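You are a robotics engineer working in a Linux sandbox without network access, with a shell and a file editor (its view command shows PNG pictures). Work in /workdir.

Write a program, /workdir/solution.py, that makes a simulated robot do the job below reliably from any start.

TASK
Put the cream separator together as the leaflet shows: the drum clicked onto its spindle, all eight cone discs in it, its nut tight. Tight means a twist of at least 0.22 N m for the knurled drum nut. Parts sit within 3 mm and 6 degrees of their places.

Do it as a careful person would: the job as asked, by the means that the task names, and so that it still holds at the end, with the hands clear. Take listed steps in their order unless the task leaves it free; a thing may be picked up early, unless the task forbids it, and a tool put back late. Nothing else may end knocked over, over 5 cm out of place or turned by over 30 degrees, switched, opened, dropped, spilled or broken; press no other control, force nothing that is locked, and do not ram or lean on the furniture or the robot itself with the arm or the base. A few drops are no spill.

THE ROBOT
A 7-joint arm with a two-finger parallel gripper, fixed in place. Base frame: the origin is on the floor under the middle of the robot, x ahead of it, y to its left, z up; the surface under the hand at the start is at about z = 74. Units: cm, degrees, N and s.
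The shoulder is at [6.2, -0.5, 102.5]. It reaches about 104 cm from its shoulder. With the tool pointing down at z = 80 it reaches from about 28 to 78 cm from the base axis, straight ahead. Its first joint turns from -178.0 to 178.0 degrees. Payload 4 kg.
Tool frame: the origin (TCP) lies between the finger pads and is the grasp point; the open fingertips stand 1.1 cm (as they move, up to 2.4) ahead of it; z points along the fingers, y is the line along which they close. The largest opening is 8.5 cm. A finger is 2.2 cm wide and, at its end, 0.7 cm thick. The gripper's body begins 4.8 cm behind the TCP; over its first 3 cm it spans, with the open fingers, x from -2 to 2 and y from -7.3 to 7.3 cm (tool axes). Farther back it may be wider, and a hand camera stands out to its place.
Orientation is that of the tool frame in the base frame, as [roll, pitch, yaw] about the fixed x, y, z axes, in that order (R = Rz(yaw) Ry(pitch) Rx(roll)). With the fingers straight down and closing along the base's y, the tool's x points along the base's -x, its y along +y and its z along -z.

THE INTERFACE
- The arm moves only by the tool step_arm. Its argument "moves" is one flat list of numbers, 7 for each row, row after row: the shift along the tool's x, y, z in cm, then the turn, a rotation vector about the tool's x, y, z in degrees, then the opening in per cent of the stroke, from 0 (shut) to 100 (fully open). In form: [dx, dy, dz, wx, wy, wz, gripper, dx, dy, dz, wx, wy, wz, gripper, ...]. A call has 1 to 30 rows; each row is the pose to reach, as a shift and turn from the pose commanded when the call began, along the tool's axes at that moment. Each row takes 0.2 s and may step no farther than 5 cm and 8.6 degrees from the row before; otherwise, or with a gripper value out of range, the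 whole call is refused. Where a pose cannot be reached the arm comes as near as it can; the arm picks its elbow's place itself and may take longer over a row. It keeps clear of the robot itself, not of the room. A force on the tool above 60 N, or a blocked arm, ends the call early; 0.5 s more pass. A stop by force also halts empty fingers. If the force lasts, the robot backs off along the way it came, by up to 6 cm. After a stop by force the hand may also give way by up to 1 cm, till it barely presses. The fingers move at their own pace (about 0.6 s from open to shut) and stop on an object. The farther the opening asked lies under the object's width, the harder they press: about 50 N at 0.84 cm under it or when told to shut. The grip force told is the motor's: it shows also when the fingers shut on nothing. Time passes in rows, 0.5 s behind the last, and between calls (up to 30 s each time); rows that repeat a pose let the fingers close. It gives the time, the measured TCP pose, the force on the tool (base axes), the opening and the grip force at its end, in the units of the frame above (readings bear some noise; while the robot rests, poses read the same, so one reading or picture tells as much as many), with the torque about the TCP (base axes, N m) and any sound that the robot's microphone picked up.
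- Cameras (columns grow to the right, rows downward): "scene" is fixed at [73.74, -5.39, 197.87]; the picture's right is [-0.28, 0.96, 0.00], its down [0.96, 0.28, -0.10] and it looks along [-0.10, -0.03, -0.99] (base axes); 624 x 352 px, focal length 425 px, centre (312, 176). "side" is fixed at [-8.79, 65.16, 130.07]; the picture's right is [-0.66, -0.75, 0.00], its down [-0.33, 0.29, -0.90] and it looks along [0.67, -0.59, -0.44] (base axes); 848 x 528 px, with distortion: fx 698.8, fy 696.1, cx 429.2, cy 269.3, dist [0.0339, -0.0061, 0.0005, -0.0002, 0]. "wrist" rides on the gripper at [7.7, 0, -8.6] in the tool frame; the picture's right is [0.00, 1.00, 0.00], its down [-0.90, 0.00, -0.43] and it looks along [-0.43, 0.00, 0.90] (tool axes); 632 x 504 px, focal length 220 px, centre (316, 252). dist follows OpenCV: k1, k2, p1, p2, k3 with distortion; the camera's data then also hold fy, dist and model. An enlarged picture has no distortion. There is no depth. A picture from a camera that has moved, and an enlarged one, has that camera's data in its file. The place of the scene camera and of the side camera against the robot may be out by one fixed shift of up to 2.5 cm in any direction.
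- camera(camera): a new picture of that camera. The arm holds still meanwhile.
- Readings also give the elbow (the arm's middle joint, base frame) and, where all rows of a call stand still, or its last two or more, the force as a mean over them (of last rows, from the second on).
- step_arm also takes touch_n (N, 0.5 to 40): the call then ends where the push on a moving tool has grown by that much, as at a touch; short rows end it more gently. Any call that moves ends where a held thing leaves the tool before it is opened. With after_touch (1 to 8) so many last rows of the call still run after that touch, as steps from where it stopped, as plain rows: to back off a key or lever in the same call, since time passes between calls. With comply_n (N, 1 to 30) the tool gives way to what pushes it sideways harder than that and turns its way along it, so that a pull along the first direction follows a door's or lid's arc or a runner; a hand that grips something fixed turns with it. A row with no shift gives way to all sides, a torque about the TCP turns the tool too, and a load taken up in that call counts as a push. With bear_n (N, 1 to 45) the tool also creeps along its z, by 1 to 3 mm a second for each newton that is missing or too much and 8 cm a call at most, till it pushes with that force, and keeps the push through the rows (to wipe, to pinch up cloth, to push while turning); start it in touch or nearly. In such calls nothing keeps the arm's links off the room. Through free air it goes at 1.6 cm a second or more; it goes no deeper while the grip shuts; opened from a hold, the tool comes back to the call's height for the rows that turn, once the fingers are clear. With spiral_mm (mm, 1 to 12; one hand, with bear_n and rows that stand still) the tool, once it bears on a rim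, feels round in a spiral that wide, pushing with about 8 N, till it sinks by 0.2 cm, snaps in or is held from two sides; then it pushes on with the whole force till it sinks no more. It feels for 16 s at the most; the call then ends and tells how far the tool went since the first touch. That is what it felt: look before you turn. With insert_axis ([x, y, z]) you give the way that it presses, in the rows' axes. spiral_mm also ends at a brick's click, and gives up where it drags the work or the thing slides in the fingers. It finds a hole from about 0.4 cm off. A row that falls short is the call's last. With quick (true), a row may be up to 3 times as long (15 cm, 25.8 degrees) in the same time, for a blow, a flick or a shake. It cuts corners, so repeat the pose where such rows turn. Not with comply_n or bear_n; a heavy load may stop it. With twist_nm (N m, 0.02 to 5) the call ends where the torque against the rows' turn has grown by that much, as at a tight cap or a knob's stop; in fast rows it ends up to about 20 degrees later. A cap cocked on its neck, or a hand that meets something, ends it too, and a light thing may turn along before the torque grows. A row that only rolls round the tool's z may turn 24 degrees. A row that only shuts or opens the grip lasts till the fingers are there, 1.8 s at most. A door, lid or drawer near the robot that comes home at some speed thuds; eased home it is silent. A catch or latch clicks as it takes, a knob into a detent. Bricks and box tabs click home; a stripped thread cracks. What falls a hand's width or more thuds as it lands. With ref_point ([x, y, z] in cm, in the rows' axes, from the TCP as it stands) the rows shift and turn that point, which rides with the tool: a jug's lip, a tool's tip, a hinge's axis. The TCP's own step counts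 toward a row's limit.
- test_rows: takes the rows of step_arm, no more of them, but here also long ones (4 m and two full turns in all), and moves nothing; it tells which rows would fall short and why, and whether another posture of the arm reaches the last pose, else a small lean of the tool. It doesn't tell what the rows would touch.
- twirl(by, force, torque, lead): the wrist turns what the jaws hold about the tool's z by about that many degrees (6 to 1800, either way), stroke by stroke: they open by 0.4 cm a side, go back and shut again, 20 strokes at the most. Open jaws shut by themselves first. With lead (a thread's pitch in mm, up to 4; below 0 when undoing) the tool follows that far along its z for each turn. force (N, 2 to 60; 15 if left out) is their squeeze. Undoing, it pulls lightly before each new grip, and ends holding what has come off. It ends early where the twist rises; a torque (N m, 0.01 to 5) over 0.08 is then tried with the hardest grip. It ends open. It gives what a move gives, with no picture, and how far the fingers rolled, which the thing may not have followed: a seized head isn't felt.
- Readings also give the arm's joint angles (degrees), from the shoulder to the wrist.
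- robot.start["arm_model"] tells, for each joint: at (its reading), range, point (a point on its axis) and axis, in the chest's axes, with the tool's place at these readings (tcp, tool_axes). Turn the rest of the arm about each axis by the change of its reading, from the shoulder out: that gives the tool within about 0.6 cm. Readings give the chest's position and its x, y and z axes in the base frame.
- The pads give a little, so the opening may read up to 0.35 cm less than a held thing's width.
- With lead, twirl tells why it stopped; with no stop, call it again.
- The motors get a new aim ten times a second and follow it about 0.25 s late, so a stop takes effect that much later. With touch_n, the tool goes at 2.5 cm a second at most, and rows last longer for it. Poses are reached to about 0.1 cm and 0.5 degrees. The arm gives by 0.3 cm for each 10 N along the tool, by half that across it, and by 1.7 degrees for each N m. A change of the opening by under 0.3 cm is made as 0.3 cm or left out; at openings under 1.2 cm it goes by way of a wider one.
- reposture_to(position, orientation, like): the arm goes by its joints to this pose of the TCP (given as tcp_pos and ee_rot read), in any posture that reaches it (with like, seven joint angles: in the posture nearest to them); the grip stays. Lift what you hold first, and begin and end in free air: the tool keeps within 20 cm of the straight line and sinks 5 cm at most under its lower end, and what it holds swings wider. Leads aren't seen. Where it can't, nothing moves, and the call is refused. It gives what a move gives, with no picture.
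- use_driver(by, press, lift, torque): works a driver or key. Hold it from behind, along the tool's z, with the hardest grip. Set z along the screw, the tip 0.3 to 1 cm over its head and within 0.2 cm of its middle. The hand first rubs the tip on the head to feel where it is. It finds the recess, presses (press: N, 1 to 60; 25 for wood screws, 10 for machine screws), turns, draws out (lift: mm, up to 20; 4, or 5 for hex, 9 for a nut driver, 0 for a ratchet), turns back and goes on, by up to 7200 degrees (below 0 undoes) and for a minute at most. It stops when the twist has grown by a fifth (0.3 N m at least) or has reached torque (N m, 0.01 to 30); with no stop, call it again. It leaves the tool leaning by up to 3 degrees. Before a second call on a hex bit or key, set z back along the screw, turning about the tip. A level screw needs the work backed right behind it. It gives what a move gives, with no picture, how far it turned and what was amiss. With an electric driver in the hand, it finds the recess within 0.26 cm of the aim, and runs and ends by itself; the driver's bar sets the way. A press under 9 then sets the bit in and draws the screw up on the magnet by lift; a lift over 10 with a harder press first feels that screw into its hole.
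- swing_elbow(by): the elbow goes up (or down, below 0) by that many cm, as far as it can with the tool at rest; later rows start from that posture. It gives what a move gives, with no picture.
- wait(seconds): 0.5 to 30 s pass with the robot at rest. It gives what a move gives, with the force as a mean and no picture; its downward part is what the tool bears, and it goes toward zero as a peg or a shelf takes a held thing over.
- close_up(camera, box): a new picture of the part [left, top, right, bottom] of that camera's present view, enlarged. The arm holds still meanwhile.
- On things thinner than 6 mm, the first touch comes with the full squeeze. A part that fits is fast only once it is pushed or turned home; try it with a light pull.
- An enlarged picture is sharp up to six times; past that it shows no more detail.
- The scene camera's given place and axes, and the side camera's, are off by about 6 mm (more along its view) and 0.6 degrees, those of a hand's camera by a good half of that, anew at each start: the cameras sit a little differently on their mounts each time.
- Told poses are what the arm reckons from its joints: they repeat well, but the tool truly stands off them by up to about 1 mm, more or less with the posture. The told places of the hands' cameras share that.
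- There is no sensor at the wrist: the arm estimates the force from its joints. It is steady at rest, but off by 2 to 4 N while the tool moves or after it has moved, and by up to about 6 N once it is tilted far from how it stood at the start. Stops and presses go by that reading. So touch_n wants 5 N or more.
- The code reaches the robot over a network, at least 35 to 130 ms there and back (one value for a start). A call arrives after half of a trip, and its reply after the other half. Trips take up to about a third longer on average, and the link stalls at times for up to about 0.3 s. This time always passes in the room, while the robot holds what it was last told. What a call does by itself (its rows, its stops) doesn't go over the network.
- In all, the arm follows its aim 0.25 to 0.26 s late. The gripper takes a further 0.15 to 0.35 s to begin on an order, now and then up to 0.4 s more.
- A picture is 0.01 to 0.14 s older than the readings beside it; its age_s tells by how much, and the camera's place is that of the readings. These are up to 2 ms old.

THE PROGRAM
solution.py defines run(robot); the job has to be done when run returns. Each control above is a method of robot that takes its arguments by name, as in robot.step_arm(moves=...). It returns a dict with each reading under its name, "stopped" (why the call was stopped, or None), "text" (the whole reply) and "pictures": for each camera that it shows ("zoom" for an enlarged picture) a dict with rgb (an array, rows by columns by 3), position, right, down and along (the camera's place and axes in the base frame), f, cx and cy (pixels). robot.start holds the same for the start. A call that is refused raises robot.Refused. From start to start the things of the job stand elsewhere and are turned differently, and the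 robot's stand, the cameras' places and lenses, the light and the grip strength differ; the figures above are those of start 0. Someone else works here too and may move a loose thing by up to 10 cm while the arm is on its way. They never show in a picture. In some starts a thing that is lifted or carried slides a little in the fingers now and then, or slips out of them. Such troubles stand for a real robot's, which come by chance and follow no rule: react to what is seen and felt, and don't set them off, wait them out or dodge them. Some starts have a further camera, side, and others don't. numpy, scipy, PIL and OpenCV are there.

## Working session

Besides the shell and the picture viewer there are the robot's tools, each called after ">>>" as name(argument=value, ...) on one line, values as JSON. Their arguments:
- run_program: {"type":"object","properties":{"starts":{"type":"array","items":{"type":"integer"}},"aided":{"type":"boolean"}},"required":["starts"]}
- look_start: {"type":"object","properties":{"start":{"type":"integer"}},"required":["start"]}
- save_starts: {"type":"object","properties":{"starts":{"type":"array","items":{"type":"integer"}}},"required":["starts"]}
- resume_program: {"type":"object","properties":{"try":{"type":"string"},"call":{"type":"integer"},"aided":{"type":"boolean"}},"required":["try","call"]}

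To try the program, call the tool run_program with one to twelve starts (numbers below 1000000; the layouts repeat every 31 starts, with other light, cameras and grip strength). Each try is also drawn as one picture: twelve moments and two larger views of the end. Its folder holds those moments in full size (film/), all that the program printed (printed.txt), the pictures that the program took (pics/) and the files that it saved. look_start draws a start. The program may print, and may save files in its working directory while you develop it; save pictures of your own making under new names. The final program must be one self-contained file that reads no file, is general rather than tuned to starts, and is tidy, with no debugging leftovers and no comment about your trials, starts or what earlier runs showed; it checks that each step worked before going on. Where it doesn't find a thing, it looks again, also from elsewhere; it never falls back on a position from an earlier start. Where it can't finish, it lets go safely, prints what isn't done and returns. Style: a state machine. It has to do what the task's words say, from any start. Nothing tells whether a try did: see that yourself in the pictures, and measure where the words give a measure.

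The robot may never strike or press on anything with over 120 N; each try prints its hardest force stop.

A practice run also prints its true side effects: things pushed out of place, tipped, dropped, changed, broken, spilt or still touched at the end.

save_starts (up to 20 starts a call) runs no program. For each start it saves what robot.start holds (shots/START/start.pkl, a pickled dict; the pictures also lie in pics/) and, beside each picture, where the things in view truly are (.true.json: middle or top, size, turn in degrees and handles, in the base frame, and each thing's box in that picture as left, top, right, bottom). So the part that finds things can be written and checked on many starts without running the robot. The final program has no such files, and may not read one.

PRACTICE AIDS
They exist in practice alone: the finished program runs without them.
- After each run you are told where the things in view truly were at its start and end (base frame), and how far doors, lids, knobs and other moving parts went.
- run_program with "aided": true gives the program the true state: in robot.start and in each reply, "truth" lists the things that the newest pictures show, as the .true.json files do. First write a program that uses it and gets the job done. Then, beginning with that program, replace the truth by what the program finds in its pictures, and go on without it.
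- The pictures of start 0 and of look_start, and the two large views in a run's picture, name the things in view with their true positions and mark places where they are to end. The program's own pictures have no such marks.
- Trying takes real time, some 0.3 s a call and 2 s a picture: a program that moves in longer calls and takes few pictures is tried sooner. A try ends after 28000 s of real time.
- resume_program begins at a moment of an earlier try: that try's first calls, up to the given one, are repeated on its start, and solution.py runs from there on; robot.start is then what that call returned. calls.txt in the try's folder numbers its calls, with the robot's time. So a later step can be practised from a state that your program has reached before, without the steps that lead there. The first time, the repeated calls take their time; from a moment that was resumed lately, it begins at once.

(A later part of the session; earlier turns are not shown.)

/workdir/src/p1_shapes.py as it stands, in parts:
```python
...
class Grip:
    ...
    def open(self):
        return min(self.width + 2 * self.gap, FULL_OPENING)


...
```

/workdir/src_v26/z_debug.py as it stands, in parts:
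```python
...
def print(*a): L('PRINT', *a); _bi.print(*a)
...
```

View /workdir/v/nut034.png

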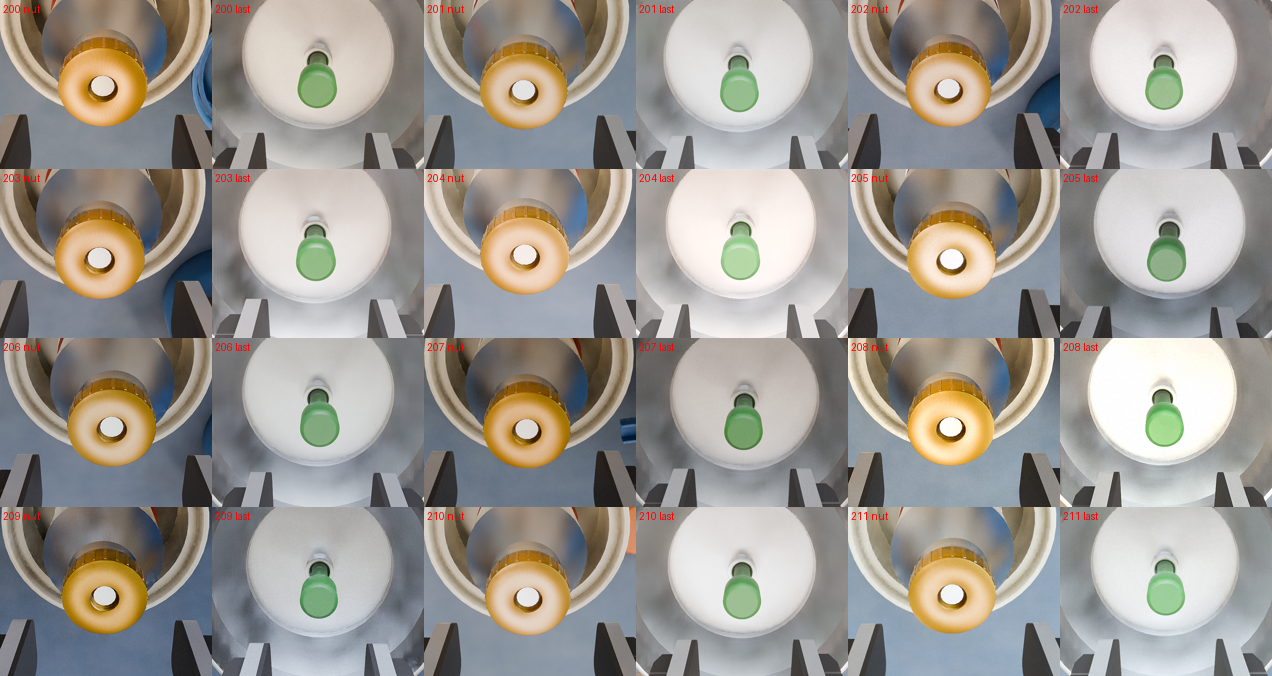

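View /workdir/v/float210.png

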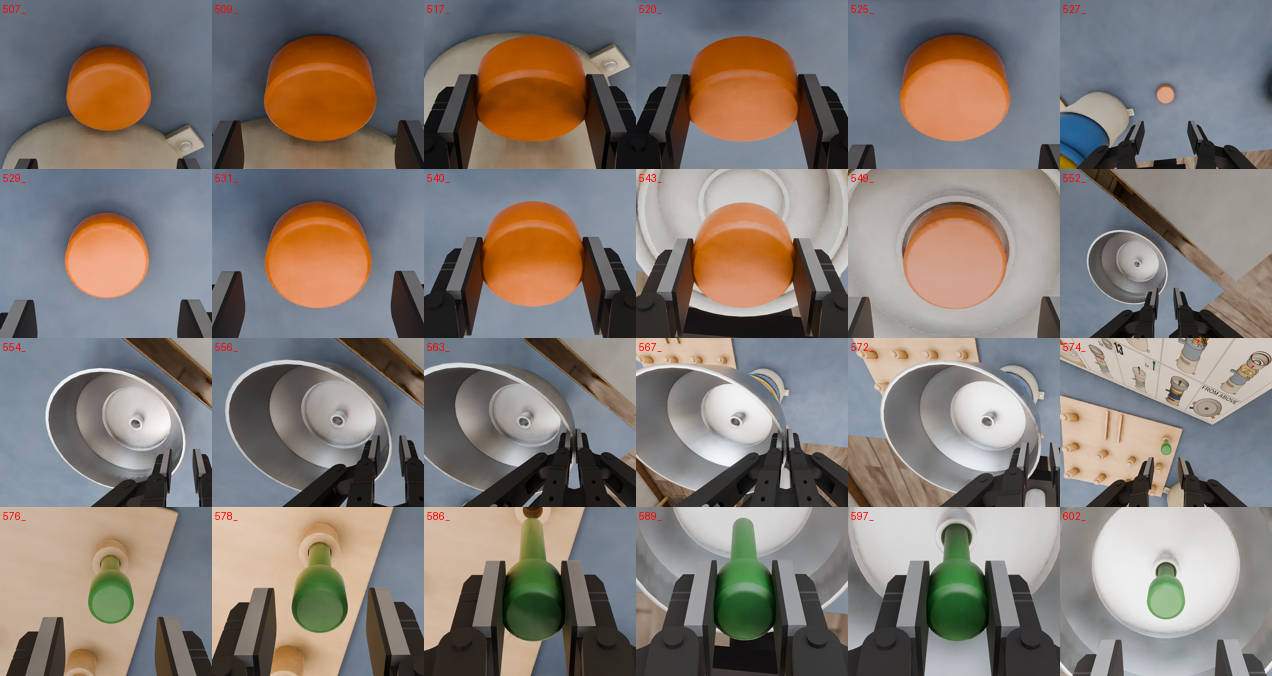

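```bash
cd /workdir && grep -h -i "twirl" runs/033_start115/log.txt | tail -3 | cut -c1-400; python3 - <<'E'
import glob, numpy as np, os
from PIL import Image, ImageDraw
rows=[]
for d in sorted(glob.glob('runs/034_start*')):
    calls=[l.split() for l in open(d+'/calls.txt')]
    names=[c[3] for c in calls]
    pics=sorted(glob.glob(d+'/pics/*_zoom.png'), key=lambda p:int(os.path.basename(p).split('_')[0]))
    ups=[i for i,n in enumerate(names) if n=='close_up']
    re=[i for i,n in enumerate(names) if n=='reposture_to'][1:]
    for r in re:
        k=sum(i<r for i in ups)
        print(d[-3:], 'survey at call', r+1, calls[r][1], 's; picture index', k)
        row=[]
        for j in [k-3,k-2,k-1,k+1,k+2,k+3]:
            im=Image.open(pics[j]).convert('RGB').resize((212,169)); ImageDraw.Draw(im).text((3,3),f'{d[-3:]} c{ups[j]+1}',fill=(255,0,0)); row.append(np.array(im))
        rows.append(np.concatenate(row,1))
print(len(rows))
Image.fromarray(np.concatenate(rows[:7])).save('v/sb1.png'); Image.fromarray(np.concatenate(rows[7:])).save('v/sb2.png')
E
```

```text
  c548 t1229 twirl {'by': 130, 'force': 20, 'torque': 0.35, 'lead': 1.75} p[48.39 12.22 20.35] F[ 0  0 -1] w5.76/0 q[ 22  24   9  97  -4  60 -61] mean force: [0.48, 0.29, -0.5] | fingers rolled: 130.0 | strokes: 2
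  c550 t1250 twirl {'by': 130, 'force': 20, 'torque': 0.35, 'lead': 1.75} p[48.43 12.2  20.41] F[0 0 0] w5.68/0 q[  7  25 -13  96   6  61  22] mean force: [0.39, -0.17, -0.16] | fingers rolled: 93.0 | strokes: 3 | stopped: the twist at the wrist rose to the torque asked for
  c552 t1266 twirl {'by': 130, 'force': 20, 'torque': 0.35, 'lead': 1.75} p[48.41 12.21 20.42] F[1 1 0] w5.76/0 q[  3  25 -19  96   9  61  47] mean force: [0.47, 0.6, -0.44] | fingers rolled: 1.0 | strokes: 2 | stopped: the twist at the wrist rose to the torque asked for
201 survey at call 190 382.4 s; picture index 56
202 survey at call 59 149.1 s; picture index 20
202 survey at call 185 408.8 s; picture index 56
202 survey at call 260 610.0 s; picture index 83
203 survey at call 393 851.5 s; picture index 101
204 survey at call 244 470.1 s; picture index 70
207 survey at call 336 625.1 s; picture index 96
209 survey at call 436 962.3 s; picture index 115
211 survey at call 72 173.5 s; picture index 23
211 survey at call 259 529.0 s; picture index 77
211 survey at call 307 653.0 s; picture index 94
211 survey at call 529 1240.9 s; picture index 153
211 survey at call 631 1538.5 s; picture index 187
13
```

View /workdir/v/sb1.png

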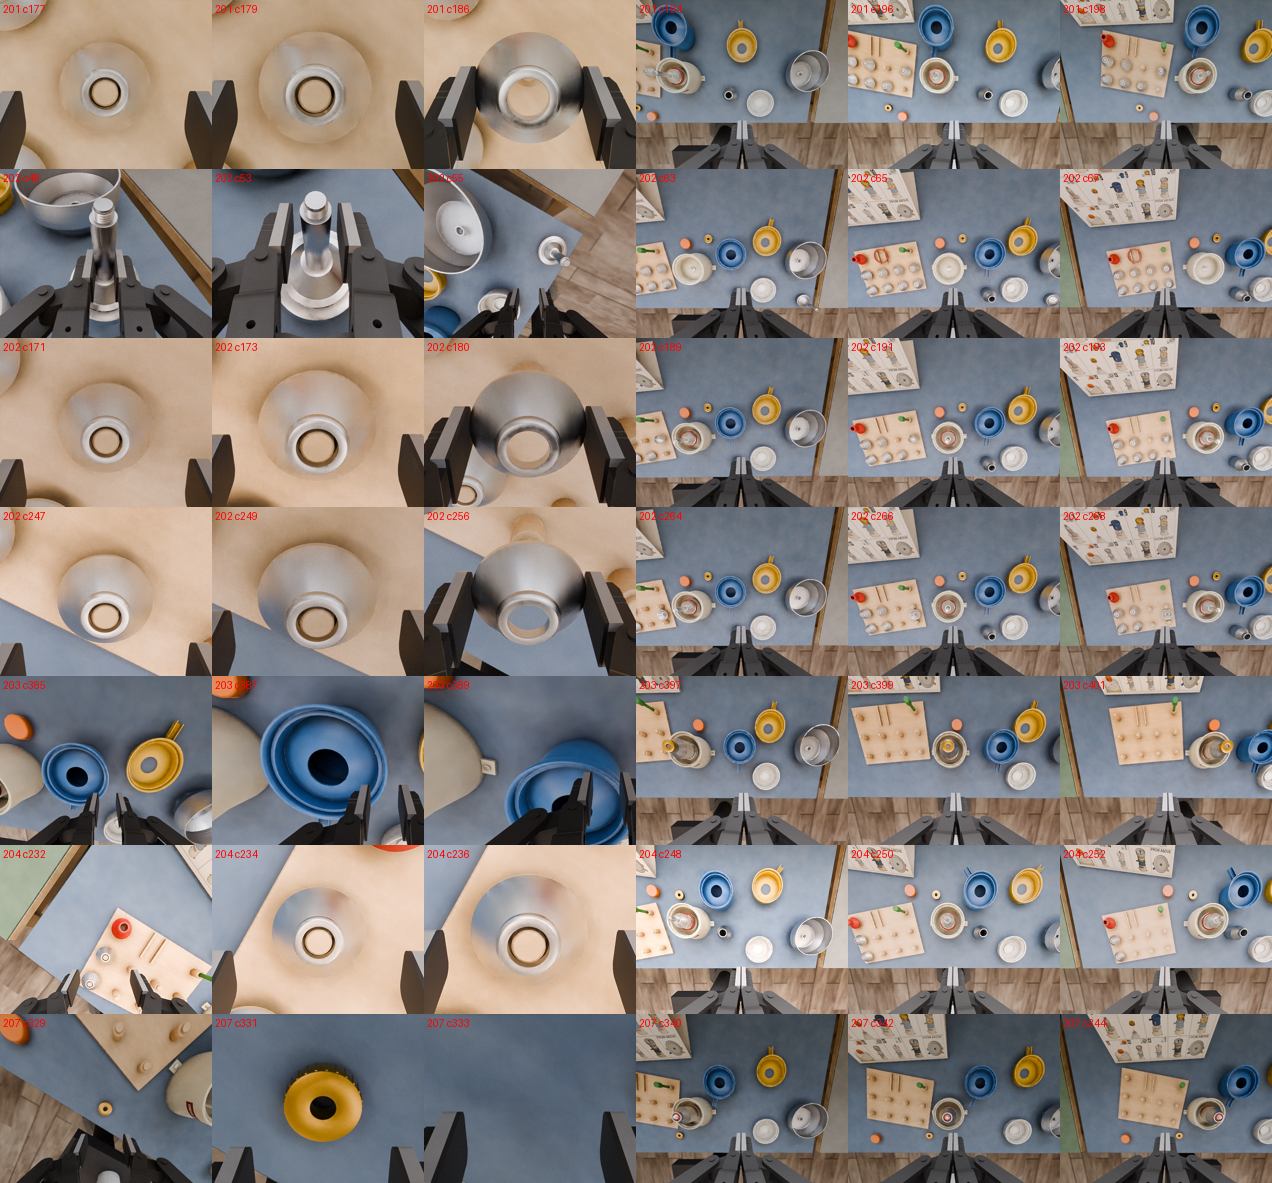

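View /workdir/v/sb2.png

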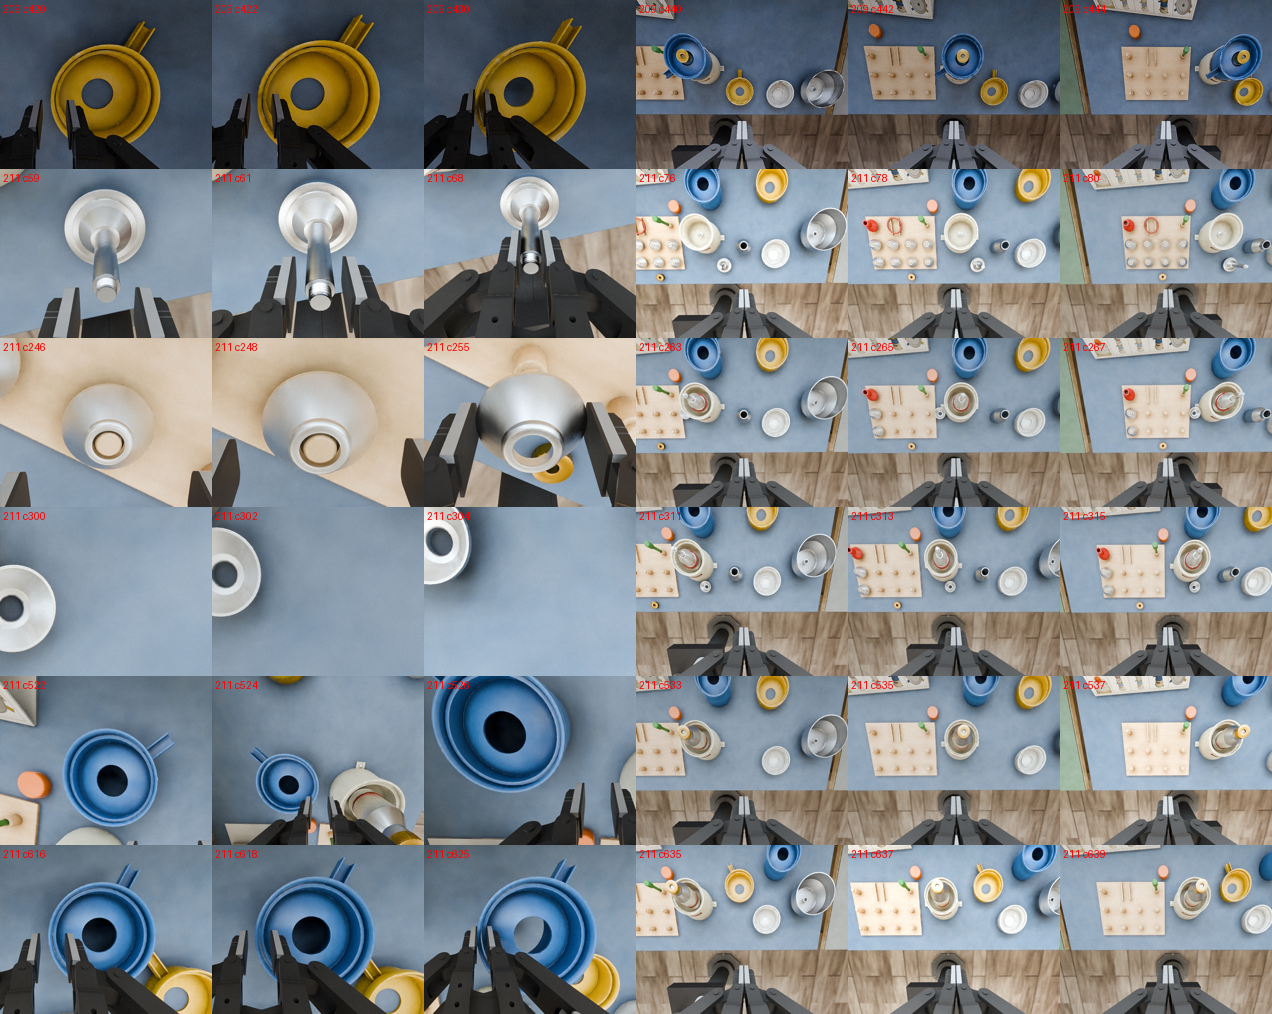

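```bash
cd /workdir && md5sum solution.py runs/034_start*/solution.py | cut -c1-32 | sort | uniq -c; grep -c "not done" runs/034_start*/printed.txt | cut -d: -f2 | tr '\n' ' '; echo; grep -n -E "^(import|from) " solution.py; tail -4 solution.py
```

```text
     13 fa193850767911efc8c30b2755323823
0 0 0 0 0 0 0 0 0 0 0 0 
6:import itertools
7:from contextlib import suppress
8:from dataclasses import dataclass, field, replace
9:from enum import Enum, auto
10:from functools import cached_property, lru_cache
12:import cv2
13:import numpy as np
14:from numpy.lib.stride_tricks import sliding_window_view
15:from scipy import ndimage
16:from scipy.spatial.transform import Rotation


def run(robot):
    Job(robot).run()
```

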